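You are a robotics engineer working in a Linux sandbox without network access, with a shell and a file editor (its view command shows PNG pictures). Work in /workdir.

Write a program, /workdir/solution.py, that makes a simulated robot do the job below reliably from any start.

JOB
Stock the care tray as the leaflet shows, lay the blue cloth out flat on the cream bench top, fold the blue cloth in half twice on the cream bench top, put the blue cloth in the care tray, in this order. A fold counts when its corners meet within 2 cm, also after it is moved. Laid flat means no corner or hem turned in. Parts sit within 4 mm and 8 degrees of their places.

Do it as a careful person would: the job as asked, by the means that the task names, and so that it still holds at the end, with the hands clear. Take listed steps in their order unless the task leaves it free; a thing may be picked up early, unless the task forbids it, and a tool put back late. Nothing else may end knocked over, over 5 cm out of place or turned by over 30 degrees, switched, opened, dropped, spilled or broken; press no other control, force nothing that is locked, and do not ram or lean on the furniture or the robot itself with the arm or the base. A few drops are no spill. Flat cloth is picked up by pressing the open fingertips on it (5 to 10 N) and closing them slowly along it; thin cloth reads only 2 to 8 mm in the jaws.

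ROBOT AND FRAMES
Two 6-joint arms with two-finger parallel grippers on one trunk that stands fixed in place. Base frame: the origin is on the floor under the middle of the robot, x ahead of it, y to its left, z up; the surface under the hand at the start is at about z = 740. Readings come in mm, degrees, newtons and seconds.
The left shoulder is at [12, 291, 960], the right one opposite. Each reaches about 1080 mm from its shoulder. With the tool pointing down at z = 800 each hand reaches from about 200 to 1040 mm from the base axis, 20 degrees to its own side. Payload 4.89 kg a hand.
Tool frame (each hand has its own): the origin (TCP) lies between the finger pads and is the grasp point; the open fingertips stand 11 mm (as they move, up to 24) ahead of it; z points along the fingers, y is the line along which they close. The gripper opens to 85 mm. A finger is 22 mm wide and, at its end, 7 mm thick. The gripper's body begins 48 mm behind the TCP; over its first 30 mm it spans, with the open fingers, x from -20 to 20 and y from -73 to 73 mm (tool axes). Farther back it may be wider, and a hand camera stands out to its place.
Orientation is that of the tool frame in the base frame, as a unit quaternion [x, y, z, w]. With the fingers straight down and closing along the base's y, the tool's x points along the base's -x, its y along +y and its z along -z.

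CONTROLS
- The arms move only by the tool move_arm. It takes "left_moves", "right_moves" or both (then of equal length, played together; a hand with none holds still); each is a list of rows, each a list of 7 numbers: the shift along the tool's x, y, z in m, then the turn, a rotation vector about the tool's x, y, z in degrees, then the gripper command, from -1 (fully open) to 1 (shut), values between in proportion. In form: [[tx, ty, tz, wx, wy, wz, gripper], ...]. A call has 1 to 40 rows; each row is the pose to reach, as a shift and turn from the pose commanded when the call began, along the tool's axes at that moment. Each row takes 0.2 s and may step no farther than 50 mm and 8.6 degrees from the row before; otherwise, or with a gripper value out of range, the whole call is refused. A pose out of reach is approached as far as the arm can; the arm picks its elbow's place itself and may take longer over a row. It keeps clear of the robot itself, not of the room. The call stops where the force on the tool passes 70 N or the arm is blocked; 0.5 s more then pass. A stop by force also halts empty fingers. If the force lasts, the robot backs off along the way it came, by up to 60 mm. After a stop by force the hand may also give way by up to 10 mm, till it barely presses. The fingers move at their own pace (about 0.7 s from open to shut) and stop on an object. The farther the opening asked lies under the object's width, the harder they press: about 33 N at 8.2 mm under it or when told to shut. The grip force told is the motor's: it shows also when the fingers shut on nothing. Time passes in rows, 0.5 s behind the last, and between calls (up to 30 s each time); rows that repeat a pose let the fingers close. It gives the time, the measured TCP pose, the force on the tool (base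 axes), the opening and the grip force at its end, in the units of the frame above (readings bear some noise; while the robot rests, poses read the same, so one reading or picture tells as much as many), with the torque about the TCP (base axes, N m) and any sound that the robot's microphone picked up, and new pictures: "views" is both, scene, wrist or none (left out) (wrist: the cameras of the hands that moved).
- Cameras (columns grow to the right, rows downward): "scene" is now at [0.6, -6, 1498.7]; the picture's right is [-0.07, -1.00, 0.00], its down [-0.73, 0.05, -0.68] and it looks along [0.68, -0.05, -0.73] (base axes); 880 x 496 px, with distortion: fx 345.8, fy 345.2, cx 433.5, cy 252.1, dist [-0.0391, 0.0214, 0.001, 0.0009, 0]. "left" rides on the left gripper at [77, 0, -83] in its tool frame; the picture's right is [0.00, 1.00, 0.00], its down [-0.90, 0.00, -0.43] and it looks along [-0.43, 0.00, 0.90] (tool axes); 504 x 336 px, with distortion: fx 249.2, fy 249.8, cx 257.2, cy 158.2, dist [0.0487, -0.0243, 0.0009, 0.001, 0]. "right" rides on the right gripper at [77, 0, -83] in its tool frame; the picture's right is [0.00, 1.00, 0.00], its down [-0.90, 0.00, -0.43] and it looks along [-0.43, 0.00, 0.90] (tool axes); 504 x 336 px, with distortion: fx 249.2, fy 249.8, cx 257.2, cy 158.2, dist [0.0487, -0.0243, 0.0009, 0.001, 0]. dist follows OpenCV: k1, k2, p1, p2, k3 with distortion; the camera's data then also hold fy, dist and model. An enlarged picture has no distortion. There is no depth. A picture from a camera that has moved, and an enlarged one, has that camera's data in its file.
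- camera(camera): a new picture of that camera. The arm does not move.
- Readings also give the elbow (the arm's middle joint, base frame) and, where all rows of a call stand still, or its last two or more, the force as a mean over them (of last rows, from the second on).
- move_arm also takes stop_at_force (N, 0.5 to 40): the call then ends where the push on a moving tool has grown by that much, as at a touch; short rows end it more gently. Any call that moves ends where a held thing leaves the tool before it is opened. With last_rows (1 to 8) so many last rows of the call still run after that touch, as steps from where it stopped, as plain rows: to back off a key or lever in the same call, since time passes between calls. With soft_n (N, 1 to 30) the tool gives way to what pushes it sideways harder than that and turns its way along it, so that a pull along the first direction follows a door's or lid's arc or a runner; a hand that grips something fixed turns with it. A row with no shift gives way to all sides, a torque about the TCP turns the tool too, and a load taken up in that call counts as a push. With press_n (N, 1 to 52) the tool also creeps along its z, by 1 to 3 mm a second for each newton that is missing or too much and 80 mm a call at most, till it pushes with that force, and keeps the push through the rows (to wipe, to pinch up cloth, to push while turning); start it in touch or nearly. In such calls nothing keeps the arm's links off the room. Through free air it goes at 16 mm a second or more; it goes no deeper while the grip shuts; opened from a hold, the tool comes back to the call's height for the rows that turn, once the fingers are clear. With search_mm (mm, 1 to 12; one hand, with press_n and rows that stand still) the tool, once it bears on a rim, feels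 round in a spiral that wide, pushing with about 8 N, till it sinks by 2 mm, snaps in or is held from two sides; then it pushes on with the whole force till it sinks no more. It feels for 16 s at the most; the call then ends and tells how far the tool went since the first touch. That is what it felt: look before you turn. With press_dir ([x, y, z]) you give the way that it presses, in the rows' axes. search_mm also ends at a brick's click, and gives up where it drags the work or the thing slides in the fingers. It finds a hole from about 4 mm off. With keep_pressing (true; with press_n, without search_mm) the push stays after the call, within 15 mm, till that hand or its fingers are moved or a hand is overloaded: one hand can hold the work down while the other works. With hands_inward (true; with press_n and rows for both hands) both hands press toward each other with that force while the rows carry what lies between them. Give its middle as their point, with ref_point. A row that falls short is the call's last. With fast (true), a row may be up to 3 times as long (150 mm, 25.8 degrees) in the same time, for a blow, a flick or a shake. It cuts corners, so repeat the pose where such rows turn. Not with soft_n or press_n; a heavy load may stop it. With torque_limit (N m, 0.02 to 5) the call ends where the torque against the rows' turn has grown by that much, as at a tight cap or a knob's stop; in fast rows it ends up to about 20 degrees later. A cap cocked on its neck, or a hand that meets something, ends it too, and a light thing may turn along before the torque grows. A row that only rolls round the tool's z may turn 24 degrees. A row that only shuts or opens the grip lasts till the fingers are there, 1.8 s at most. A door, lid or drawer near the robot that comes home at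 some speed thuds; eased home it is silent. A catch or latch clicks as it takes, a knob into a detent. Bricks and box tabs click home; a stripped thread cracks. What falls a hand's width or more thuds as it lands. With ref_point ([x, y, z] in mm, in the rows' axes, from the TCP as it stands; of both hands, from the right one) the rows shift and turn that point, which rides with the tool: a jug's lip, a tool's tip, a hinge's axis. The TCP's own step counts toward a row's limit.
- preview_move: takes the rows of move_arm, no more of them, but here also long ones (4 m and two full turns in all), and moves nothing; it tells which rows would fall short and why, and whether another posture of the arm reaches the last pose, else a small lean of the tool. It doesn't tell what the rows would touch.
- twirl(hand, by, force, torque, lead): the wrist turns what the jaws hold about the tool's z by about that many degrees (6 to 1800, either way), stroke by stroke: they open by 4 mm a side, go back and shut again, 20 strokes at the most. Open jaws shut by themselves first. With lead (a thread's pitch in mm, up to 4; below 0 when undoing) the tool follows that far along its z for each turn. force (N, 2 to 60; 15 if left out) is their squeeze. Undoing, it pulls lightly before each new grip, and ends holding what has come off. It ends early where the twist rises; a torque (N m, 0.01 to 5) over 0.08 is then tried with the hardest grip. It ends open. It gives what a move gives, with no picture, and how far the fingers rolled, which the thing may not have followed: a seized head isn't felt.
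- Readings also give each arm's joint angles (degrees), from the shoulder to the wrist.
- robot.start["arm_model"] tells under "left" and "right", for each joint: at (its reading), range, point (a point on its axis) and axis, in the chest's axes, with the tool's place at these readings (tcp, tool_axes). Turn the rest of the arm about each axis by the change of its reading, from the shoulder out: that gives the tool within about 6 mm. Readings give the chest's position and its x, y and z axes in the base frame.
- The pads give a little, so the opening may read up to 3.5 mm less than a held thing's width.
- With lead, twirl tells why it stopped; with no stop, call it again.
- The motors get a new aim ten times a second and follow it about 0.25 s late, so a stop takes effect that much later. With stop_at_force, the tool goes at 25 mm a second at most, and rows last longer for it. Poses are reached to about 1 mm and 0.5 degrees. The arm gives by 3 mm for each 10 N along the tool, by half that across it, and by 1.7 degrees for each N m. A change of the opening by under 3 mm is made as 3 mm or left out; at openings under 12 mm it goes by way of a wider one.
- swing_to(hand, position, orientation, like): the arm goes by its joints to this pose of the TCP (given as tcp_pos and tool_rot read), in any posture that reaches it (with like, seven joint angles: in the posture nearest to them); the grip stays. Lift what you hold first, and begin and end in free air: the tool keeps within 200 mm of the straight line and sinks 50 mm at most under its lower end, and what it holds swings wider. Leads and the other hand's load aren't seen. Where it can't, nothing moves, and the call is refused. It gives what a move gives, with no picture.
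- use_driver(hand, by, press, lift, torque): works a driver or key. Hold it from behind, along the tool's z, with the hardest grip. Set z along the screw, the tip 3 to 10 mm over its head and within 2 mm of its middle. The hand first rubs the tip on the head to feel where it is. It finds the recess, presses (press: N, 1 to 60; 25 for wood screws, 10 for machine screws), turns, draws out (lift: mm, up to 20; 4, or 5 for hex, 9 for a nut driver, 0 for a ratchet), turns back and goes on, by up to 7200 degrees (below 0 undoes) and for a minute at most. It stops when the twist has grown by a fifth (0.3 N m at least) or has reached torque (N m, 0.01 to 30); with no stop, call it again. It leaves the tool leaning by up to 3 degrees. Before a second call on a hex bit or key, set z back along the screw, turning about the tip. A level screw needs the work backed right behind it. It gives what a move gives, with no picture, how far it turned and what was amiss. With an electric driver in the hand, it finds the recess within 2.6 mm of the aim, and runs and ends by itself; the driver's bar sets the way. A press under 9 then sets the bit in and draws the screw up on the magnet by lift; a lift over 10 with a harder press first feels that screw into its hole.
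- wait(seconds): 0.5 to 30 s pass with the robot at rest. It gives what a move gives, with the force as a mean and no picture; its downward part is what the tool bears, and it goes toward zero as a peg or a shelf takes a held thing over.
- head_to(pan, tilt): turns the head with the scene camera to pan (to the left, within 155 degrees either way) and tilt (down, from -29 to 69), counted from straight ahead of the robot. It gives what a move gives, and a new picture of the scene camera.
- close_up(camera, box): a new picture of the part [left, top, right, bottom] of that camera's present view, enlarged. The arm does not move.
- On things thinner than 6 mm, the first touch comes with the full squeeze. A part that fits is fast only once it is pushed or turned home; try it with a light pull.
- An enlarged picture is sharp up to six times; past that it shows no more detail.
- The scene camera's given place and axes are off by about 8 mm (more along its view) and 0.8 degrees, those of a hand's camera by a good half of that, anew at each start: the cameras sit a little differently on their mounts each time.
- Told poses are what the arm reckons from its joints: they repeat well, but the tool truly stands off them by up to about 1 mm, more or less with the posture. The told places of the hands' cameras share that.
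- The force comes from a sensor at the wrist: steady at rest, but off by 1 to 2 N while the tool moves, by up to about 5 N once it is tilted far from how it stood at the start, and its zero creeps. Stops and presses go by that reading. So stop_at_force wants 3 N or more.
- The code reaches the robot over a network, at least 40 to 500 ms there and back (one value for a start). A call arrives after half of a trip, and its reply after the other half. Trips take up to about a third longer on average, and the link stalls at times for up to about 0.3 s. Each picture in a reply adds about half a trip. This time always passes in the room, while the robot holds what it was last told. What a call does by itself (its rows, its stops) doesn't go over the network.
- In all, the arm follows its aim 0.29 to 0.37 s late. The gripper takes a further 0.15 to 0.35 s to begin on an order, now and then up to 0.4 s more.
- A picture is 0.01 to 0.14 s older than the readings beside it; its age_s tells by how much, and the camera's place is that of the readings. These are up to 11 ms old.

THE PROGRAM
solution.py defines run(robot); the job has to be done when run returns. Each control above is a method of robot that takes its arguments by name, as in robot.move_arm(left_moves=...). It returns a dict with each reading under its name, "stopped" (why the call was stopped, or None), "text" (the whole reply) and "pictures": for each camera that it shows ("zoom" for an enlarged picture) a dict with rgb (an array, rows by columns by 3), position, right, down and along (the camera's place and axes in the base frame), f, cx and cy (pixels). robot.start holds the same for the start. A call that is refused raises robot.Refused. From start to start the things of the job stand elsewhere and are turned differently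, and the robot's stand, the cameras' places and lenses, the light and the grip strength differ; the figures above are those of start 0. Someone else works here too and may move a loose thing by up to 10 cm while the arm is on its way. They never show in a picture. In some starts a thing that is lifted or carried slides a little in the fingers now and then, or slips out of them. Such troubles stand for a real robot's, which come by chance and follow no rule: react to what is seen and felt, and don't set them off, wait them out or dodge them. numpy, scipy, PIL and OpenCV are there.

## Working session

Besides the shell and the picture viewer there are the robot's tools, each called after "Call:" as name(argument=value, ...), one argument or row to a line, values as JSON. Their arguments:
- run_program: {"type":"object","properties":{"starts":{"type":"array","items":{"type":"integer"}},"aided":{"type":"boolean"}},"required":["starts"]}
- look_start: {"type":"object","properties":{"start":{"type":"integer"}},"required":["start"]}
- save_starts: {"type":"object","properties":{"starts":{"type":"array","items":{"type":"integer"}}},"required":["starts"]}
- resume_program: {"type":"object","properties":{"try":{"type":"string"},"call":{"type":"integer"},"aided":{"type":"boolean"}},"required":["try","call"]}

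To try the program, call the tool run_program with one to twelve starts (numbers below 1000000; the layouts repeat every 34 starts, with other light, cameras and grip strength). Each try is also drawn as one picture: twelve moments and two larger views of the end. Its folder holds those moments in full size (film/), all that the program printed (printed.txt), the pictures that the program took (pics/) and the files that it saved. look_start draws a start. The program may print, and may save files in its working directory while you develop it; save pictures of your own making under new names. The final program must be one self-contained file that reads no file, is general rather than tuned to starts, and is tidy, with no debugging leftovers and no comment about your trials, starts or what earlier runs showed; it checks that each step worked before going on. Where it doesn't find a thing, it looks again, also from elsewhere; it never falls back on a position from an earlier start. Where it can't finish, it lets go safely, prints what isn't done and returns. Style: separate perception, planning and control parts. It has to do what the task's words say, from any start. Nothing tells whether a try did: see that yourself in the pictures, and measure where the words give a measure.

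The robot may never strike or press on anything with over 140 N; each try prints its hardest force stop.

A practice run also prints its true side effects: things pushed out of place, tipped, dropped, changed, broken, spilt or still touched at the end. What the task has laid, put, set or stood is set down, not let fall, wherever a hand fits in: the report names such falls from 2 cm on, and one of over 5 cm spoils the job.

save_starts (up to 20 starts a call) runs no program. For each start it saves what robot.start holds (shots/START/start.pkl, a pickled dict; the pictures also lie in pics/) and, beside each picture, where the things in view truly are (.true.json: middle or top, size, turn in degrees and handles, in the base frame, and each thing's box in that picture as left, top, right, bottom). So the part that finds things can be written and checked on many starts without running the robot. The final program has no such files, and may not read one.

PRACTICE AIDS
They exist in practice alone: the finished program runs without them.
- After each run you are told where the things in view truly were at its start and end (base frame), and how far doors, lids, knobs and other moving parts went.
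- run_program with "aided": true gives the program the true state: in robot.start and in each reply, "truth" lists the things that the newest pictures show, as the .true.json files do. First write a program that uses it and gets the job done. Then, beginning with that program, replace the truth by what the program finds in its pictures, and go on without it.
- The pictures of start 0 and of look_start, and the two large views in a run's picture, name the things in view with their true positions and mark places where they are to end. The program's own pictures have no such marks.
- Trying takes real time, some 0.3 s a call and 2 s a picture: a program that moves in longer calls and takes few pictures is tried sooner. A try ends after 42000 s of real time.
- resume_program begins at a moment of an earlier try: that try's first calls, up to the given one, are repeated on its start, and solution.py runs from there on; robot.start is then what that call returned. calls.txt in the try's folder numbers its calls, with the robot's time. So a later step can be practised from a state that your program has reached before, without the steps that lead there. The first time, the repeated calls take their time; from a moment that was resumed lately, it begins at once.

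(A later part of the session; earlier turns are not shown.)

View /workdir/v/a.png

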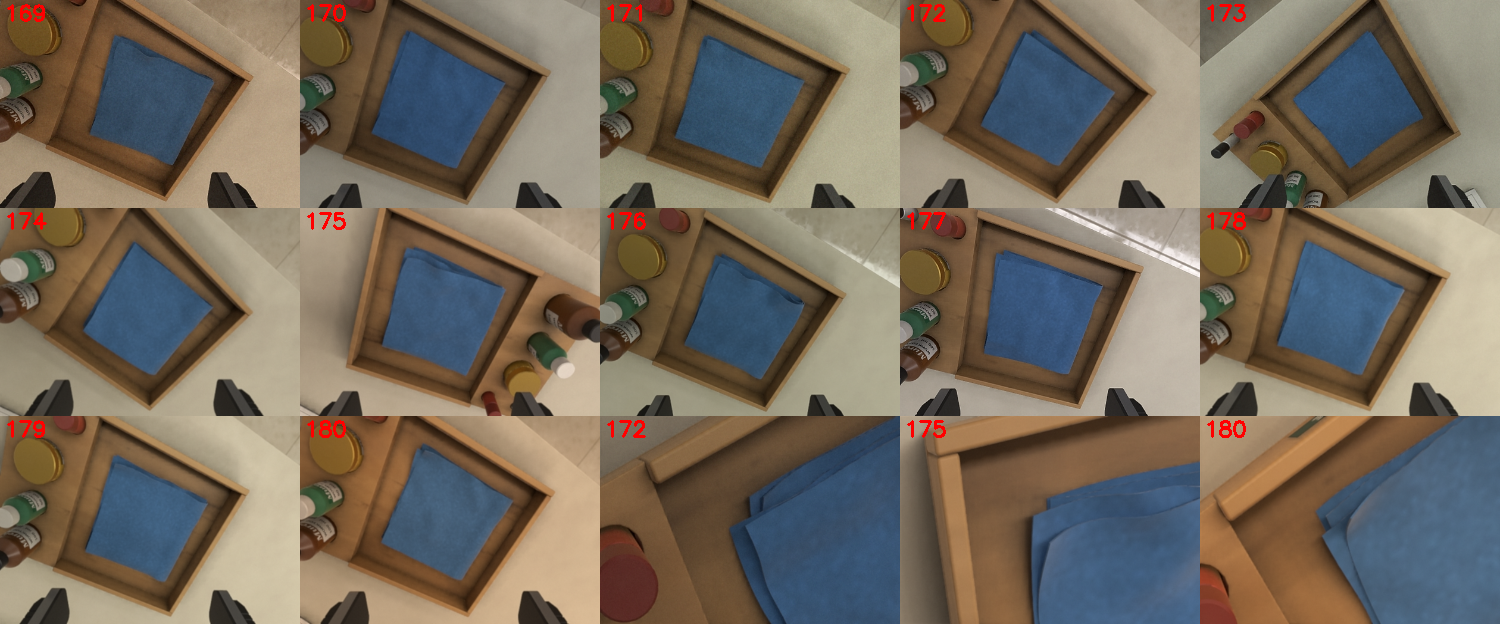

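```bash
cd /workdir && sed -n '/^class Stocking/,$p' src/p_stock.py | grep -v "^\s*note(" | sed -n '1,400p' | grep -n -i "label\|def \|yaw\|twist\|turn" | cut -c1-170; grep -n -i "label" src/[a-h]_*.py | cut -c1-170; cat exp/pat1.py | head -40
```

```text
4:    def run(self):
13:    def attempt(self, kind):
20:            return False
24:            return True
28:            return False
31:        label = self.inspect(hand, kind)
33:            return False
34:        turn = None if label is None else wrap(world.tray.yaw - 90 - label)
35:        plans = plan_grasps({hand: control.arms[hand]}, world, world.items[kind], seat, turn)
37:            return False
39:        if turn is not None:
40:            self.turn_label(kind, wrap(turn - (plans[0].seat_yaw - plans[0].yaw)))
44:        return kind in world.stocked
46:    def inspect(self, hand, kind):
47:        """Looks at an item and its neighbours from near by. Returns the bearing of its label, if it has one."""
49:        arm, sightings, label, lead = control.arms[hand], [], None, 0.0
51:        for turn, sight in ((0, (-28, 0)), (5, (-12, 33)), (-5, (-12, -33)), (55, (-12, 33)), (-55, (-12, -33))):
52:            pose = arm.viewpoint(foot + UP * 0.6 * kind.height, 280, bearing(foot - arm.base) + turn, sight)
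62:                if kind.label:
63:                    label, lead = label_bearing(kind, sum(label_votes(view, self.survey.reference(view), seen)
65:            if (item and (lead > 7 or not kind.label)) or (not sightings and sight[1]):
69:        return label
71:    def seat(self, kind, grasp):
73:        axes = tool_axes(grasp.seat_yaw, grasp.pitch)
75:        def over(height):
76:            return self.holding_over(hand, world.tray.hole(kind, height), axes)
91:                    return True
99:        return False
101:    def is_seated(self, hand, kind):
107:        return good
109:    def turn_label(self, kind, turn):
110:        """Turns a seated item in its hole, stroke by stroke, till its label faces as the tray's does."""
114:            stroke = abs(turn) > 4 and plan_stroke(control.arms, world, kind, turn)
116:                return
120:                return
124:                poses = [grasp_pose(kind, seat, yaw, pitch, 2) for yaw in np.linspace(first, last, count + 1)]
126:                turn -= last - first
src/b_things.py:9:# label: lower and upper end of its white field, and the angle that it spans.
src/b_things.py:10:Kind = namedtuple("Kind", "name radius height bands hole hold label")
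src/e_items.py:31:            middle, labelled = feet + axis * height, kind.label and kind.label[0] - 6 < height < kind.label[1] + 12
src/e_items.py:33:            own = np.mean([np.maximum(seen(colour, each), 0.6 * seen("white", each) if labelled else 0) for each in surface], 0)
src/e_items.py:35:            samples.append((colour, np.maximum(slant, low_radius != high_radius) * (0.4 if labelled else 1.0), own, spill))
src/e_items.py:164:def label_votes(view, reference, item):
src/e_items.py:165:    """For each degree round the item: up to +1 where this view shows its label, down to -1 where its bare body."""
src/e_items.py:168:    heights = np.linspace(*kind.label[:2], 14)
src/e_items.py:176:def label_bearing(kind, votes):
src/e_items.py:177:    """The middle of the label, and by how many votes it leads over other bearings."""
src/e_items.py:178:    fits = ndimage.convolve1d(votes, np.ones(kind.label[2]), mode="wrap")
src/f_cloth.py:10:    labels, count = ndimage.label(mask)
src/f_cloth.py:11:    return labels == 1 + np.argmax(np.bincount(labels.ravel())[1:]) if count else mask
src/f_cloth.py:214:        labels = ndimage.label(ndimage.distance_transform_edt(self.cloth & ~self.hems()) > 6)[0]
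src/f_cloth.py:215:        counts = np.bincount(labels[:50, :50].ravel(), minlength=2)
src/f_cloth.py:216:        return ndimage.binary_dilation(labels == 1 + np.argmax(counts[1:]), np.ones((3, 3)), iterations=8) & self.cloth
src/h_grasps.py:27:    """Ways to take an upright item to a seat, the best first; turn is the one that its label asks for."""
def run(robot):
    try:
        control, survey = resumed(robot); w = control.world; h = "right"; f = Folding(control, survey)
        C = own(); i = int(np.argmax(C[:, 2])); tip = at(C[i], BENCH_Z); out = heading(w.bench.yaw - 45)
        def pose(d, z): return fingertips_at(tip + out * d + UP * z, tool_axes(w.bench.yaw + 45))
        def state(tag):
            control.look_closely(h, tip, 45); note(tag, (own()[i] - tip) @ out, own()[i] - tip)
        control.travel(h, pose(0, 70), 0.0); state("start")
        for d, n, rows in ((0, 8, 5), (12, 8, 5), (6, 25, 15)):
            control.move({h: [pose(-25, 40), pose(-25, 6), pose(d, 6)]}, 8); state("stroked %d" % d)
            control.play({h: [control.pose(h)] * rows}, press_n=n); state(" pressed")
            control.move({h: [pose(0, 70)]}, 15); state(" lifted")
        control.call("wait", seconds=10); state("later")
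    except Exception:
        note(traceback.format_exc())
```

```bash
cd /workdir && sed -n '/^class Stocking/,$p' src/p_stock.py | sed -n '4,135p'; sed -n 162,185p src/e_items.py; sed -n 8,32p src/b_things.py | cut -c1-150; grep -n "def let_go(self, hand" -A16 src/p_stock.py
```

```text
    def run(self):
        self.survey.find_items()
        for kind in self.world.empty_holes():
            if kind not in self.world.items:
                self.survey.search(kind, None)
        for kind in self.world.empty_holes():
            if not any(self.attempt(kind) for _ in range(14)):
                raise Trouble(f"the {kind.name} is not in its hole")

    def attempt(self, kind):
        control, world = self.control, self.world
        item = world.items.get(kind) or self.survey.search(kind, self.last_seen.get(kind))
        if not item:
            raise Trouble(f"the {kind.name} was not found")
        if not upright(item):
            self.right(item)
            return False
        seat = world.tray.hole(kind, Tray.FLOOR)
        if norm(item.foot - seat) < 6:
            world.stocked.append(kind)
            return True
        plans = plan_grasps(control.arms, world, item, seat)
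        if not plans:
            self.relay(item)
            return False
        hand = plans[0].hand
        control.rest([OTHER[hand]])
        label = self.inspect(hand, kind)
        if kind not in world.items:
            return False
        turn = None if label is None else wrap(world.tray.yaw - 90 - label)
        plans = plan_grasps({hand: control.arms[hand]}, world, world.items[kind], seat, turn)
        if not (plans and self.take_upright(world.items[kind], plans[0]) and self.seat(kind, plans[0])):
            return False
        world.stocked.append(kind)
        if turn is not None:
            self.turn_label(kind, wrap(turn - (plans[0].seat_yaw - plans[0].yaw)))
        if not self.is_seated(hand, kind):
            world.stocked.remove(kind)
            self.last_seen[kind] = seat
        return kind in world.stocked

    def inspect(self, hand, kind):
        """Looks at an item and its neighbours from near by. Returns the bearing of its label, if it has one."""
        control, world = self.control, self.world
        arm, sightings, label, lead = control.arms[hand], [], None, 0.0
        self.last_seen[kind] = foot = world.items[kind].foot
        for turn, sight in ((0, (-28, 0)), (5, (-12, 33)), (-5, (-12, -33)), (55, (-12, 33)), (-55, (-12, -33))):
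            pose = arm.viewpoint(foot + UP * 0.6 * kind.height, 280, bearing(foot - arm.base) + turn, sight)
            if pose is None or control.travel(hand, pose, FULL_OPENING):
                continue
            whole = control.look(hand)
            self.survey.spot_items(whole, world.empty_holes(), Plan.around(foot, 160, BENCH_Z, 2.5))
            view, item, share = self.survey.measure(hand, world.items[kind], 20, whole)
            if item:
                sightings = [each for each in sightings if apart(each[1].foot, item.foot) < 15] + [(share, item, view)]
                world.items[kind] = max(sightings, key=lambda each: each[0])[1]
                foot = world.items[kind].foot
                if kind.label:
                    label, lead = label_bearing(kind, sum(label_votes(view, self.survey.reference(view), seen)
                                                          for _, seen, view in sightings))
                    note("  from", bearing(view.eye - foot) % 360, label, lead)
            if (item and (lead > 7 or not kind.label)) or (not sightings and sight[1]):
                break
        if not sightings:
            del world.items[kind]
        note("label", label, truth(kind.name) and (truth(kind.name)["yaw"] - 90) % 360)
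        return label

    def seat(self, kind, grasp):
        control, world, hand = self.control, self.world, grasp.hand
        axes = tool_axes(grasp.seat_yaw, grasp.pitch)

        def over(height):
            return self.holding_over(hand, world.tray.hole(kind, height), axes)

        if self.carry(hand, lambda: over(Tray.RIM + 14)):
            for attempt in range(3):
                self.survey.check_tray(hand)
                if apart(control.pose(hand).p, over(0).p) > 10 and control.travel(hand, over(Tray.RIM + 14), pace=28):
                    break
                for _ in range(2):
                    control.move({hand: [over(Tray.BLOCK_TOP + 4)]}, 15)
                control.move({hand: [over(Tray.FLOOR - 8)]}, 4, stop_at_force=5)
                note("down", control.pose(hand).p - over(Tray.FLOOR).p, control.force(hand))
                if attempt and control.pose(hand).p[2] > over(Tray.FLOOR + 8).p[2]:
                    control.play({hand: [control.pose(hand)] * 3}, press_n=8, search_mm=5,
                                 press_dir=(axes.T @ -UP).tolist())
                    note("spiral", control.pose(hand).p - over(Tray.FLOOR).p, control.force(hand))
                if control.pose(hand).p[2] < over(Tray.FLOOR + 8).p[2]:
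                    self.let_go(hand, kind)
                    return True
                control.lift([hand], 20)
                if self.check_load(hand) is None:
                    break
            if self.gripping(hand):
                place = world.roomy_places(control.pose(hand).p, kind)[0]
                control.travel(hand, self.holding_over(hand, place + UP * 30, axes), pace=28)
        self.put_down(hand)
        return False

    def is_seated(self, hand, kind):
        seated = Item(kind, self.world.tray.hole(kind, Tray.FLOOR), UP)
        view = self.control.look_closely(hand, [seated.foot, seated.foot + UP * kind.height], kind.radius + 15)
        item, share = fit_item([view], self.world.tray, seated, (1, 1, 3), 0.7)
        good = share > 0.55 and norm(item.foot - seated.foot) < 5.5
        if not good or share < 0.75: note("seated", share, item.foot - seated.foot, item.axis)
        return good

    def turn_label(self, kind, turn):
        """Turns a seated item in its hole, stroke by stroke, till its label faces as the tray's does."""
        control, world = self.control, self.world
        seat = world.tray.hole(kind, Tray.FLOOR)
        for _ in range(4):
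            stroke = abs(turn) > 4 and plan_stroke(control.arms, world, kind, turn)
            if not stroke:
                return
            hand, pitch, first, last = stroke
            note("stroke", stroke)
            control.rest([OTHER[hand]])
            if control.travel(hand, grasp_pose(kind, seat, first, pitch, kind.height - kind.hold + 35), open_for(kind)):
                return
            if not control.move({hand: [grasp_pose(kind, seat, first, pitch)]}, 15, stop_at_force=8):
                control.grip([hand], 2 * kind.radius - 5)
                count = math.ceil(abs(last - first) / 7.5)
                poses = [grasp_pose(kind, seat, yaw, pitch, 2) for yaw in np.linspace(first, last, count + 1)]
                control.play({hand: poses + [grasp_pose(kind, seat, last, pitch)]})
                turn -= last - first
            self.let_go(hand, kind)


def label_votes(view, reference, item):
    """For each degree round the item: up to +1 where this view shows its label, down to -1 where its bare body."""
    kind = item.kind
    _, outward = ring(item.foot, kind.radius, 360)
    heights = np.linspace(*kind.label[:2], 14)
    shade = shades(view.colours(item.foot + (kind.radius + 0.7) * outward + heights[:, None, None] * UP), reference)
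    colourless = np.exp(-0.5 * ((shade[..., 1] / 0.08) ** 2 + (shade[..., 2] / 0.14) ** 2))
    white = np.nan_to_num(colourless * np.interp(shade[..., 0], (-0.72, -0.52), (0, 1)))
    squarely = outward @ unit(view.eye - item.foot - UP * heights.mean())
    return (2 * np.percentile(white, 85, axis=0) - 1) * np.clip(squarely * 4 - 0.6, 0, 1)


def label_bearing(kind, votes):
    """The middle of the label, and by how many votes it leads over other bearings."""
    fits = ndimage.convolve1d(votes, np.ones(kind.label[2]), mode="wrap")
    best = int(np.argmax(fits))
    return float(best), fits[best] - fits[abs(wrap(np.arange(360) - best)) > 12].max()


def item_skin(view, item):
    """How the colours change along the item's side that faces the camera, by height and angle."""
    kind, foot, axis = item
# hole: its place in the tray; hold: height of the grasp;
# label: lower and upper end of its white field, and the angle that it spans.
Kind = namedtuple("Kind", "name radius height bands hole hold label")

LEAFLET_ORDER = (
    Kind("worktop oil bottle", 20.0, 106.0,
         ((0, 77, 20, 20, "brown"), (77, 91, 20, 10, "brown"), (91, 106, 10.5, 10.5, "black")),
         (105.0, 78.0), 65.0, (30, 50, 151)),
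    Kind("wood soap bottle", 16.0, 98.0,
         ((0, 72, 16, 16, "green"), (72, 83, 16, 10, "green"), (83, 98, 10.5, 10.5, "white")),
         (105.0, 26.0), 58.0, (30, 51, 151)),
    Kind("beeswax jar", 24.0, 52.0,
         ((0, 39, 23.5, 23.5, "gold"), (39, 52, 24, 24, "gold")), (105.0, -31.0), 51.0, (7, 23, 149)),
    Kind("touch-up stick", 10.5, 70.0,
         ((0, 50, 10.5, 10.5, "red"), (50, 70, 10.5, 10.5, "red")), (79.0, -87.0), 60.0, None),
    Kind("touch-up pen", 7.0, 72.0,
         ((0, 52, 7, 7, "white"), (52, 72, 7, 7, "black")), (131.0, -87.0), 62.0, None),
)

BENCH_Z = 740.0
BENCH_WIDTH, BENCH_DEPTH = 1300.0, 800.0


class Placed:
    """Something that stands on the bench: u runs along its yaw, v to the left of that."""
320:    def let_go(self, hand, kind, opening=None):
321-        self.control.grip([hand], opening or open_for(kind))
322-        self.control.loads[hand] = None
323-        self.control.lift([hand], kind.height - kind.hold + 50)
324-
325-    def take_upright(self, item, grasp):
326-        return self.take(grasp.hand, item, lambda seen: grasp_pose(seen.kind, seen.foot, grasp.yaw, grasp.pitch),
327-                         open_for(item.kind))
328-
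329-    def relay(self, item):
330-        """Moves an item that no hand can take to its hole from where it stands."""
331-        plan = plan_relay(self.control.arms, self.world, item)
332-        note("relay", plan)
333-        if plan:
334-            grasp, place = plan
335-            self.control.rest([OTHER[grasp.hand]])
336-            if self.take_upright(item, grasp):
```

```bash
cd /workdir && ls && wc -l src/*.py && cat src/p_stock.py
```

```text
cl.py
cp.py
dx.sh
e1.py
ed.py
exp
f.sh
final
final.py
gp.sh
last.sh
lg.sh
mk.sh
mont.py
old
p.py
pe.sh
pics
res.sh
runs
sh.py
shots
solution.py
sp.py
src
src_086
src_099
src_102
src_107
src_109
start0
tile.py
tp.sh
tr.sh
v
xx.sh
zc.py
   104 src/a_geometry.py
   150 src/b_things.py
   125 src/c_view.py
   239 src/d_room.py
   211 src/e_items.py
   289 src/f_cloth.py
   235 src/g_arms.py
   143 src/h_grasps.py
   371 src/i_cloth_plans.py
   215 src/j_fold_plans.py
   128 src/m_control.py
   505 src/p_stock.py
   522 src/q_cloth.py
    36 src/r_run.py
   123 src/z_debug.py
  3396 total


# ======================================================================================
# The steps of the job
# ======================================================================================

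class Survey:
    """Finds the things and keeps the world up to date."""

    def __init__(self, control):
        self.control, self.world, self.references = control, control.world, {}
        self.rough_bench, self.edge_points = None, []

    def reference(self, view):
        if view.camera not in self.references:
            self.references[view.camera] = bench_colour(view, self.world.tray)
        return bench_colour_in(view, self.references[view.camera])

    def first_look(self):
        control, world = self.control, self.world
        control.rest()
        world.bench = find_bench(control.turn_head((720, 0, BENCH_Z)))
        view = control.turn_head(world.bench.point(250, -100))
        world.leaflet = find_leaflet(view, world.bench, self.reference(view))
        self.find_tray()
        self.calibrate()
        view = control.look("scene")
        world.bench = find_bench(view)
        world.leaflet = find_leaflet(view, world.bench, self.reference(view))

    def find_tray(self):
        """From the head, and from other angles of the head if it is not seen at once."""
        control, world = self.control, self.world
        for aside in (None, -300, 300):
            view = control.look("scene") if aside is None else control.turn_head(world.bench.point(250, aside))
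            rough = spot_tray(view, world.bench, self.reference(view))
            if rough is None:
                continue
            close = control.enlarge(view, rough.centre, 200)
            if not world.empty_holes():
                yaw = rough.yaw if abs(wrap(rough.yaw - world.tray.yaw)) < 90 else rough.yaw + 180
                world.tray = Tray(rough.centre, yaw)
                return
            score, tray = max((match_holes(close, Tray(rough.centre, rough.yaw + turn), world.empty_holes(), 25, 7)
                               for turn in (0, 180)), key=lambda match: match[0])
            if score > 0.24:
                world.tray = fit_tray([close], [tray], world.empty_holes(), control.mounts)[0]
                return
        raise Trouble("the care tray was not found")

    def calibrate(self):
        """Finds how the cameras sit on their mounts from several views of the tray."""
        control, world = self.control, self.world
        tray, views, guesses = world.tray, [], []
        corners = [tray.point(u, v, 35) for u in (-155, 155) for v in (-112, 112)]
        for hand in HANDS:
            arm = control.arms[hand]
            target = tray.point(45, 0, 35)
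            facing = bearing(target - arm.base)
            for turn, distance, sight in ((-85, 290, (-18, 0)), (-40, 400, (-15, 20)), (0, 250, (-18, 0)),
                                          (0, 430, (-30, 0)), (40, 400, (-15, -20)), (85, 290, (-18, 0))):
                pose = arm.viewpoint(target, distance, facing + turn, sight)
                if pose is None or pose.p[2] < BENCH_Z + 150 or control.travel(hand, pose, FULL_OPENING):
                    continue
                whole = control.look(hand)
                view = control.enlarge(whole, corners, 12)
                score, guess = match_holes(view, tray, LEAFLET_ORDER, 90, 5)
                if score > 0.3:
                    views.append(view)
                    guesses.append(guess)
                if distance > 420 or hand not in self.references:
                    self.references[hand] = bench_colour(whole, tray)
            control.rest([hand])
        cameras = [hand for hand in HANDS if sum(view.camera == hand for view in views) >= 2]
        if not cameras:
            raise Trouble("the hand cameras did not see the care tray")
        world.tray, control.mounts, _ = fit_tray(views, guesses, LEAFLET_ORDER, control.mounts, cameras)
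        close = control.look_closely("scene", corners, 20)
        guess = match_holes(close, tray, LEAFLET_ORDER, 25, 4)[1]
        control.mounts = fit_tray([close], [guess], LEAFLET_ORDER, control.mounts, ["scene"], world.tray)[1]

    def spot_items(self, view, kinds, plan):
        """Notes those of the kinds that the view shows upright on the bench."""
        for kind in kinds:
            middles = self.world.resting_places(plan, kind) + UP * kind.height / 2
            score, item = spot_item([view], [self.reference(view)], kind, middles, [UP])
            if score > 0.5:
                self.world.items[kind] = item

    def find_items(self):
        """Looks over the bench round the tray from the head."""
        control, world = self.control, self.world
        whole = control.look("scene")
        cloth = spot_cloth(whole, self.reference(whole), world.bench)
        world.heap = None if cloth is None else cloth[::15] + UP * 5
        middle = world.bench.local(world.tray.centre)[1]
        corners = [world.bench.point(u, middle + v, z) for u in (0, 560) for v in (-560, 260) for z in (0, 110)]
        view = control.enlarge(whole, corners)
        self.spot_items(view, world.empty_holes(), Plan(np.min(corners, 0), np.max(corners, 0), BENCH_Z, 3.5))

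    def overlook(self, target, distance=380, sights=(-25, -5)):
        """Brings a hand's camera over the target. Returns that hand, or None."""
        control = self.control
        for hand in sorted(HANDS, key=lambda hand: apart(control.arms[hand].base, target)):
            arm = control.arms[hand]
            for sight in sights:
                pose = arm.viewpoint(target, distance, bearing(target - arm.base), (sight, 0))
                if pose:
                    control.rest([OTHER[hand]])
                    if not control.travel(hand, pose, FULL_OPENING):
                        return hand
        return None

    def search(self, kind, last_seen):
        """Looks for an item, in any posture: first where it was last, then all over the bench."""
        world, tried, best = self.world, [], (0.55, None)
        across = world.bench.local(world.tray.centre)[1]
        targets = [world.bench.point(u, across + v) for v in (-270, 0, -500, 230) for u in (350, 140)]
        for target in ([] if last_seen is None else [at(last_seen, BENCH_Z)]) + targets:
            for middle in self.likely_places(kind, target):
                if best[0] < 0.68 and all(apart(middle, other) > 25 for other in tried):
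                    tried.append(middle)
                    best = max(best, self.examine(kind, middle), key=lambda each: each[0])
            if best[0] >= 0.68:
                break
        if best[1]:
            world.items[kind] = best[1]
        return best[1]

    def likely_places(self, kind, target):
        """Up to three places round the target where a hand's camera sees something like the item."""
        hand = self.world.bench.inset(target) > -100 and self.overlook(target, sights=(-14, -28, -5))
        if not hand:
            return []
        view, middles = self.control.look(hand), []
        places = self.world.resting_places(Plan.around(target, 210, BENCH_Z, 3.5), kind, True)
        for _ in range(3):
            score, guess = max((spot_item([view], [self.reference(view)], kind, *posture)
                                for posture in itertools.islice(postures(kind, places), 2)), key=lambda each: each[0])
            note("search", kind.name, score, guess and (guess.foot, guess.axis))
            if score < 0.2:
                break
            middles.append(middle_of(guess))
            places = places[np.hypot(*(places - middles[-1]).T[:2]) > 60]
        return middles

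    def examine(self, kind, middle):
        """Looks at a place from three sides to tell how an item rests there. Returns the share of it seen, and the item."""
        control, world, hand = self.control, self.world, self.overlook(middle, 330, (-16, -28, -5))
        if not hand:
            return 0.0, None
        arm, views, found = control.arms[hand], [control.look_closely(hand, middle, 85)], [(0.0, 0.0, None)]
        for aside in (24, -24):
            pose = arm.viewpoint(middle, 330, bearing(middle - arm.base), (-16, aside))
            if pose and not control.travel(hand, pose, FULL_OPENING):
                views.append(control.look_closely(hand, middle, 85))
        references = [self.reference(view) for view in views]
        places = world.resting_places(Plan.around(middle, 45, BENCH_Z, 3.5), kind, True, -1e3)
        sunk = next(postures(kind, world.seats_for(kind)))
        others = [other for other in world.standing() if other.kind is not kind]
        for posture, likelihood in zip([sunk, *postures(kind, places)], (1.0, 1.0, 1.0, 0.85)):
            score, rough = spot_item(views, references, kind, *posture)
            if score > 0.2:
                middles = Plan.around(middle_of(rough), 10, middle_of(rough)[2], 2.0).points.reshape(-1, 3)
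                item, share = locate_item(views, references, world.tray, rough, middles)
                t = truth(kind.name); note("examine", len(views), score, share, item and (middle_of(item), bearing(item.axis), rise_of(item.axis)), t and item and (middle_of(item) - t["centre"], t["tilt"]))
                if item and all(item_distance(other, middle_of(item)) > 0 for other in others):
                    found.append((likelihood * (share + 0.3 * score), share, right_way_round(views, item)))
        return max(found, key=lambda each: each[0])[1:]

    def measure(self, hand, known, search, whole=None):
        """Measures an item within search of its known place. Returns the view, the item or None, and the share seen."""
        control, kind, middle = self.control, known.kind, middle_of(known)
        view = control.enlarge(whole or control.look(hand), [known.foot, known.foot + known.axis * kind.height],
                               search + kind.radius)
        middles = Plan.around(middle, search, middle[2], 1.5).points.reshape(-1, 3)
        item, share = locate_item([view], [self.reference(view)], self.world.tray, known, middles)
        t = truth(kind.name)
        note("measure", kind.name, share, item and (item.foot, item.axis), t and item and middle_of(item) - t["centre"])
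        if item and upright(item):
            item = Item(kind, at(item.foot, known.foot[2]), UP)
        return view, item if share > (0.52 if upright(known) else 0.4) else None, share

    def check_tray(self, hand):
        """Measures the tray again from a hand near it, also if it has been moved. False if it is not seen."""
        control, world = self.control, self.world
        whole, empty = control.look(hand), world.empty_holes()
        for guess in (world.tray, None):
            guess = guess or match_holes(whole, world.tray, empty, 120, 20)[1]
            view = control.enlarge(whole, [guess.point(u, v, 30) for u in (40, 155) for v in (-112, 112)], 10)
            tray, _, share = fit_tray([view], [guess], empty, control.mounts)
            t = truth("care tray")
            note("tray", share, tray.point(105, 0) - world.tray.point(105, 0), tray.yaw, t and (tray.centre - t["centre"], t["yaw"]))
            if share > 0.15:
                world.tray = tray
                return True
        return False

    def watch_edge(self, view, near):
        """Adds what the view shows of the bench's front edge to what is known of it."""
        self.rough_bench = self.rough_bench or self.world.bench
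        self.edge_points.append(sight_edge(view, self.rough_bench, self.reference(view), near))
        self.world.bench = refine_bench(self.rough_bench, np.vstack(self.edge_points))
        note("edge", len(self.edge_points[-1]), self.world.bench.point(0, self.world.bench.local(near)[1]), self.world.bench.yaw)

    def watch_tray(self, view):
        """Finds the stocked tray anew if the view shows that it has been moved. True if it had to."""
        control, world = self.control, self.world
        if tray_unmoved(view, self.reference(view), world.tray):
            return False
        control.rest()
        self.find_tray()
        hand = self.overlook(world.tray.centre, 420, (-8, -25))
        if hand:
            above = control.look(hand)
            world.tray = match_border(above, self.reference(above), world.tray)
        t = truth("care tray"); note("TRAY ANEW", world.tray.centre, world.tray.yaw, t and (t["centre"], t["yaw"]))
        return True

    def glance_at_tray(self):
        """Follows the stocked tray from the head alone, while the hands are busy."""
        control, world = self.control, self.world
        known, view = world.tray, control.turn_head(world.tray.centre)
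        if not tray_unmoved(view, self.reference(view), known):
            self.find_tray()
            view = control.look_closely("scene", world.tray.centre, 220)
            found = match_border(view, self.reference(view), world.tray)
            world.tray = found if apart(found.centre, known.centre) + 2 * abs(wrap(found.yaw - known.yaw)) > 18 else known
            t = truth("care tray"); note("TRAY GLANCE", found.centre, found.yaw, known.centre, known.yaw, t and (t["centre"], t["yaw"]))


class Handling:
    """Takes, carries and puts down the items."""

    def __init__(self, control, survey):
        self.control, self.survey, self.world = control, survey, control.world
        self.skin, self.last_seen, self.misses = None, {}, 0

    def take(self, hand, item, pose_for, opening):
        """Grips an item, measured once more from over it; pose_for gives the hand's pose for the item."""
        control, kind = self.control, item.kind
        pose = pose_for(item)
        rise = max(kind.height * max(item.axis[2], 0) + item.foot[2] - pose.p[2], 0) + 45
        if control.travel(hand, Pose(pose.p + UP * rise, pose.R), opening):
            return False
        del self.world.items[kind]
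        self.last_seen[kind] = item.foot
        _, seen, _ = self.survey.measure(hand, item, 20)
        if not seen or apart(seen.foot, item.foot) > 12:
            return False
        pose = pose_for(seen)
        control.move({hand: [Pose(pose.p + UP * (rise - 15), pose.R)]})
        if not control.move({hand: [pose]}, 15, stop_at_force=8):
            control.move({hand: [pose]})
            if self.close_on(hand, seen):
                self.skin = item_skin(self.look_at_load(hand), control.carried(hand))
                return True
        self.let_go(hand, kind, opening)
        return False

    def close_on(self, hand, item):
        control = self.control
        control.grip([hand], grip_width(item, control.pose(hand).R[:, 1]) - 9)
        note("grip", control.opening(hand), control.state[hand + "_grip_force"])
        pose = control.pose(hand)
        middle, axis = pose.R.T @ (middle_of(item) - pose.p) * (1, 0, 1), pose.R.T @ item.axis
        control.loads[hand] = Item(item.kind, middle - axis * item.kind.height / 2, axis)
        return self.gripping(hand)

    def gripping(self, hand):
        control = self.control
        return (abs(control.opening(hand) - grip_width(control.loads[hand], (0, 1, 0)) + 1) < 3.5
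                and control.state[hand + "_grip_force"] > 8)

    def look_at_load(self, hand):
        item = self.control.carried(hand)
        ends = [item.foot - item.axis * 35, item.foot + item.axis * item.kind.height]
        return self.control.look_closely(hand, ends, item.kind.radius + 8)

    def check_load(self, hand):
        """Looks how far the held item has slid in the fingers. None if it is gone."""
        control, load = self.control, self.control.loads[hand]
        self.last_seen[load.kind] = control.carried(hand).foot
        if not self.gripping(hand):
            note("LOST", control.opening(hand))
            return None
        slide = item_slide(self.look_at_load(hand), control.carried(hand), self.skin) if upright(control.carried(hand)) else 0.0
        t, known = truth(load.kind.name), control.carried(hand)
        if abs(slide) > 2: note(" held", slide, "true", t and (control.pose(hand).R.T @ (t["centre"] - middle_of(known)), t["tilt"], t["yaw"]))
        if abs(slide) > 2:
            control.loads[hand] = Item(load.kind, load.foot - slide * load.axis, load.axis)
        return slide

    def carry(self, hand, goal):
        """Lifts the held item and takes it to the pose that goal gives. False if it is no longer held well."""
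        control = self.control
        stopped = control.lift([hand], max(20.0, BENCH_Z + Tray.RIM + 14 - control.carried(hand).foot[2]), 15)
        slide = self.check_load(hand)
        if stopped or slide is None or slide > 12:
            return False
        stopped = control.travel(hand, goal(), pace=28)
        slide = self.check_load(hand)
        if stopped and slide is not None:
            stopped = control.travel(hand, goal(), pace=28)
        return slide is not None and not stopped

    def holding_over(self, hand, foot, axes):
        """The hand's pose that has the held item's foot at that place."""
        return Pose(foot - axes @ self.control.loads[hand].foot, axes)

    def put_down(self, hand):
        """Lowers what the hand holds till it rests, and lets go."""
        control = self.control
        item, now = control.carried(hand), control.pose(hand)
        self.last_seen[item.kind] = item.foot
        if self.gripping(hand):
            control.move({hand: [Pose(at(now.p, BENCH_Z + 10), now.R)]}, 6, stop_at_force=4)
        self.let_go(hand, item.kind, grip_width(item, now.R[:, 1]) + 16)

    def let_go(self, hand, kind, opening=None):
        self.control.grip([hand], opening or open_for(kind))
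        self.control.loads[hand] = None
        self.control.lift([hand], kind.height - kind.hold + 50)

    def take_upright(self, item, grasp):
        return self.take(grasp.hand, item, lambda seen: grasp_pose(seen.kind, seen.foot, grasp.yaw, grasp.pitch),
                         open_for(item.kind))

    def relay(self, item):
        """Moves an item that no hand can take to its hole from where it stands."""
        plan = plan_relay(self.control.arms, self.world, item)
        note("relay", plan)
        if plan:
            grasp, place = plan
            self.control.rest([OTHER[grasp.hand]])
            if self.take_upright(item, grasp):
                axes = tool_axes(grasp.seat_yaw, grasp.pitch)
                self.carry(grasp.hand, lambda: self.holding_over(grasp.hand, place + UP * 30, axes))
                self.put_down(grasp.hand)
        self.world.items.pop(item.kind, None)

    def right(self, item):
        """Stands a fallen item up, or at least moves it to where it can be stood up."""
        plan = plan_righting(self.control.arms, self.world, item, 0.5 + 2.5 * self.misses)
        note("righting", plan and (plan[0], plan[1].p, plan[1].R[:, 2], plan[2], plan[3].p, plan[3].R[:, 2]))
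        self.misses = self.misses + 1 if plan else 0
        if plan is None:
            return self.nudge(item)
        hand, take, opening, put = plan
        self.control.rest([OTHER[hand]])
        if self.take(hand, item, lambda seen: moved_with([take], lie_of(item), lie_of(seen))[0], opening):
            self.misses = 0
            self.carry(hand, lambda: Pose(put.p + UP * 40, put.R))
            self.put_down(hand)

    def nudge(self, item):
        """Drags a fallen item away from what keeps the fingers from it."""
        control, plan = self.control, plan_nudge(self.control.arms, self.world, item)
        note("nudge", plan and (plan[0], plan[1], plan[2][0].p, plan[2][1].p - plan[2][0].p))
        if plan:
            hand, opening, (first, last) = plan
            control.rest([OTHER[hand]])
            if not control.travel(hand, Pose(first.p + UP * 45, first.R), opening):
                control.move({hand: [Pose(first.p + UP * 2, first.R)]}, 10, stop_at_force=8)
                now = control.pose(hand)
                note("nudge at", now.p - first.p, control.force(hand))
                shares = np.linspace(-0.4, 1, 15).clip(0)
                control.play({hand: [Pose(now.p + share * (last.p - first.p), now.R) for share in shares]}, press_n=5)
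                note("nudge end", control.pose(hand).p - last.p, control.force(hand))
                control.lift([hand], 60, 15)
        self.last_seen[item.kind] = middle_of(self.world.items.pop(item.kind))


class Stocking(Handling):
    """Puts the items into their holes in the leaflet's order."""

    def run(self):
        self.survey.find_items()
        for kind in self.world.empty_holes():
            if kind not in self.world.items:
                self.survey.search(kind, None)
        for kind in self.world.empty_holes():
            if not any(self.attempt(kind) for _ in range(14)):
                raise Trouble(f"the {kind.name} is not in its hole")

    def attempt(self, kind):
        control, world = self.control, self.world
        item = world.items.get(kind) or self.survey.search(kind, self.last_seen.get(kind))
        if not item:
            raise Trouble(f"the {kind.name} was not found")
        if not upright(item):
            self.right(item)
            return False
        seat = world.tray.hole(kind, Tray.FLOOR)
        if norm(item.foot - seat) < 6:
            world.stocked.append(kind)
            return True
        plans = plan_grasps(control.arms, world, item, seat)
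        if not plans:
            self.relay(item)
            return False
        hand = plans[0].hand
        control.rest([OTHER[hand]])
        label = self.inspect(hand, kind)
        if kind not in world.items:
            return False
        turn = None if label is None else wrap(world.tray.yaw - 90 - label)
        plans = plan_grasps({hand: control.arms[hand]}, world, world.items[kind], seat, turn)
        if not (plans and self.take_upright(world.items[kind], plans[0]) and self.seat(kind, plans[0])):
            return False
        world.stocked.append(kind)
        if turn is not None:
            self.turn_label(kind, wrap(turn - (plans[0].seat_yaw - plans[0].yaw)))
        if not self.is_seated(hand, kind):
            world.stocked.remove(kind)
            self.last_seen[kind] = seat
        return kind in world.stocked

    def inspect(self, hand, kind):
        """Looks at an item and its neighbours from near by. Returns the bearing of its label, if it has one."""
        control, world = self.control, self.world
        arm, sightings, label, lead = control.arms[hand], [], None, 0.0
        self.last_seen[kind] = foot = world.items[kind].foot
        for turn, sight in ((0, (-28, 0)), (5, (-12, 33)), (-5, (-12, -33)), (55, (-12, 33)), (-55, (-12, -33))):
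            pose = arm.viewpoint(foot + UP * 0.6 * kind.height, 280, bearing(foot - arm.base) + turn, sight)
            if pose is None or control.travel(hand, pose, FULL_OPENING):
                continue
            whole = control.look(hand)
            self.survey.spot_items(whole, world.empty_holes(), Plan.around(foot, 160, BENCH_Z, 2.5))
            view, item, share = self.survey.measure(hand, world.items[kind], 20, whole)
            if item:
                sightings = [each for each in sightings if apart(each[1].foot, item.foot) < 15] + [(share, item, view)]
                world.items[kind] = max(sightings, key=lambda each: each[0])[1]
                foot = world.items[kind].foot
                if kind.label:
                    label, lead = label_bearing(kind, sum(label_votes(view, self.survey.reference(view), seen)
                                                          for _, seen, view in sightings))
                    note("  from", bearing(view.eye - foot) % 360, label, lead)
            if (item and (lead > 7 or not kind.label)) or (not sightings and sight[1]):
                break
        if not sightings:
            del world.items[kind]
        note("label", label, truth(kind.name) and (truth(kind.name)["yaw"] - 90) % 360)
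        return label

    def seat(self, kind, grasp):
        control, world, hand = self.control, self.world, grasp.hand
        axes = tool_axes(grasp.seat_yaw, grasp.pitch)

        def over(height):
            return self.holding_over(hand, world.tray.hole(kind, height), axes)

        if self.carry(hand, lambda: over(Tray.RIM + 14)):
            for attempt in range(3):
                self.survey.check_tray(hand)
                if apart(control.pose(hand).p, over(0).p) > 10 and control.travel(hand, over(Tray.RIM + 14), pace=28):
                    break
                for _ in range(2):
                    control.move({hand: [over(Tray.BLOCK_TOP + 4)]}, 15)
                control.move({hand: [over(Tray.FLOOR - 8)]}, 4, stop_at_force=5)
                note("down", control.pose(hand).p - over(Tray.FLOOR).p, control.force(hand))
                if attempt and control.pose(hand).p[2] > over(Tray.FLOOR + 8).p[2]:
                    control.play({hand: [control.pose(hand)] * 3}, press_n=8, search_mm=5,
                                 press_dir=(axes.T @ -UP).tolist())
                    note("spiral", control.pose(hand).p - over(Tray.FLOOR).p, control.force(hand))
                if control.pose(hand).p[2] < over(Tray.FLOOR + 8).p[2]:
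                    self.let_go(hand, kind)
                    return True
                control.lift([hand], 20)
                if self.check_load(hand) is None:
                    break
            if self.gripping(hand):
                place = world.roomy_places(control.pose(hand).p, kind)[0]
                control.travel(hand, self.holding_over(hand, place + UP * 30, axes), pace=28)
        self.put_down(hand)
        return False

    def is_seated(self, hand, kind):
        seated = Item(kind, self.world.tray.hole(kind, Tray.FLOOR), UP)
        view = self.control.look_closely(hand, [seated.foot, seated.foot + UP * kind.height], kind.radius + 15)
        item, share = fit_item([view], self.world.tray, seated, (1, 1, 3), 0.7)
        good = share > 0.55 and norm(item.foot - seated.foot) < 5.5
        if not good or share < 0.75: note("seated", share, item.foot - seated.foot, item.axis)
        return good

    def turn_label(self, kind, turn):
        """Turns a seated item in its hole, stroke by stroke, till its label faces as the tray's does."""
        control, world = self.control, self.world
        seat = world.tray.hole(kind, Tray.FLOOR)
        for _ in range(4):
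            stroke = abs(turn) > 4 and plan_stroke(control.arms, world, kind, turn)
            if not stroke:
                return
            hand, pitch, first, last = stroke
            note("stroke", stroke)
            control.rest([OTHER[hand]])
            if control.travel(hand, grasp_pose(kind, seat, first, pitch, kind.height - kind.hold + 35), open_for(kind)):
                return
            if not control.move({hand: [grasp_pose(kind, seat, first, pitch)]}, 15, stop_at_force=8):
                control.grip([hand], 2 * kind.radius - 5)
                count = math.ceil(abs(last - first) / 7.5)
                poses = [grasp_pose(kind, seat, yaw, pitch, 2) for yaw in np.linspace(first, last, count + 1)]
                control.play({hand: poses + [grasp_pose(kind, seat, last, pitch)]})
                turn -= last - first
            self.let_go(hand, kind)
```

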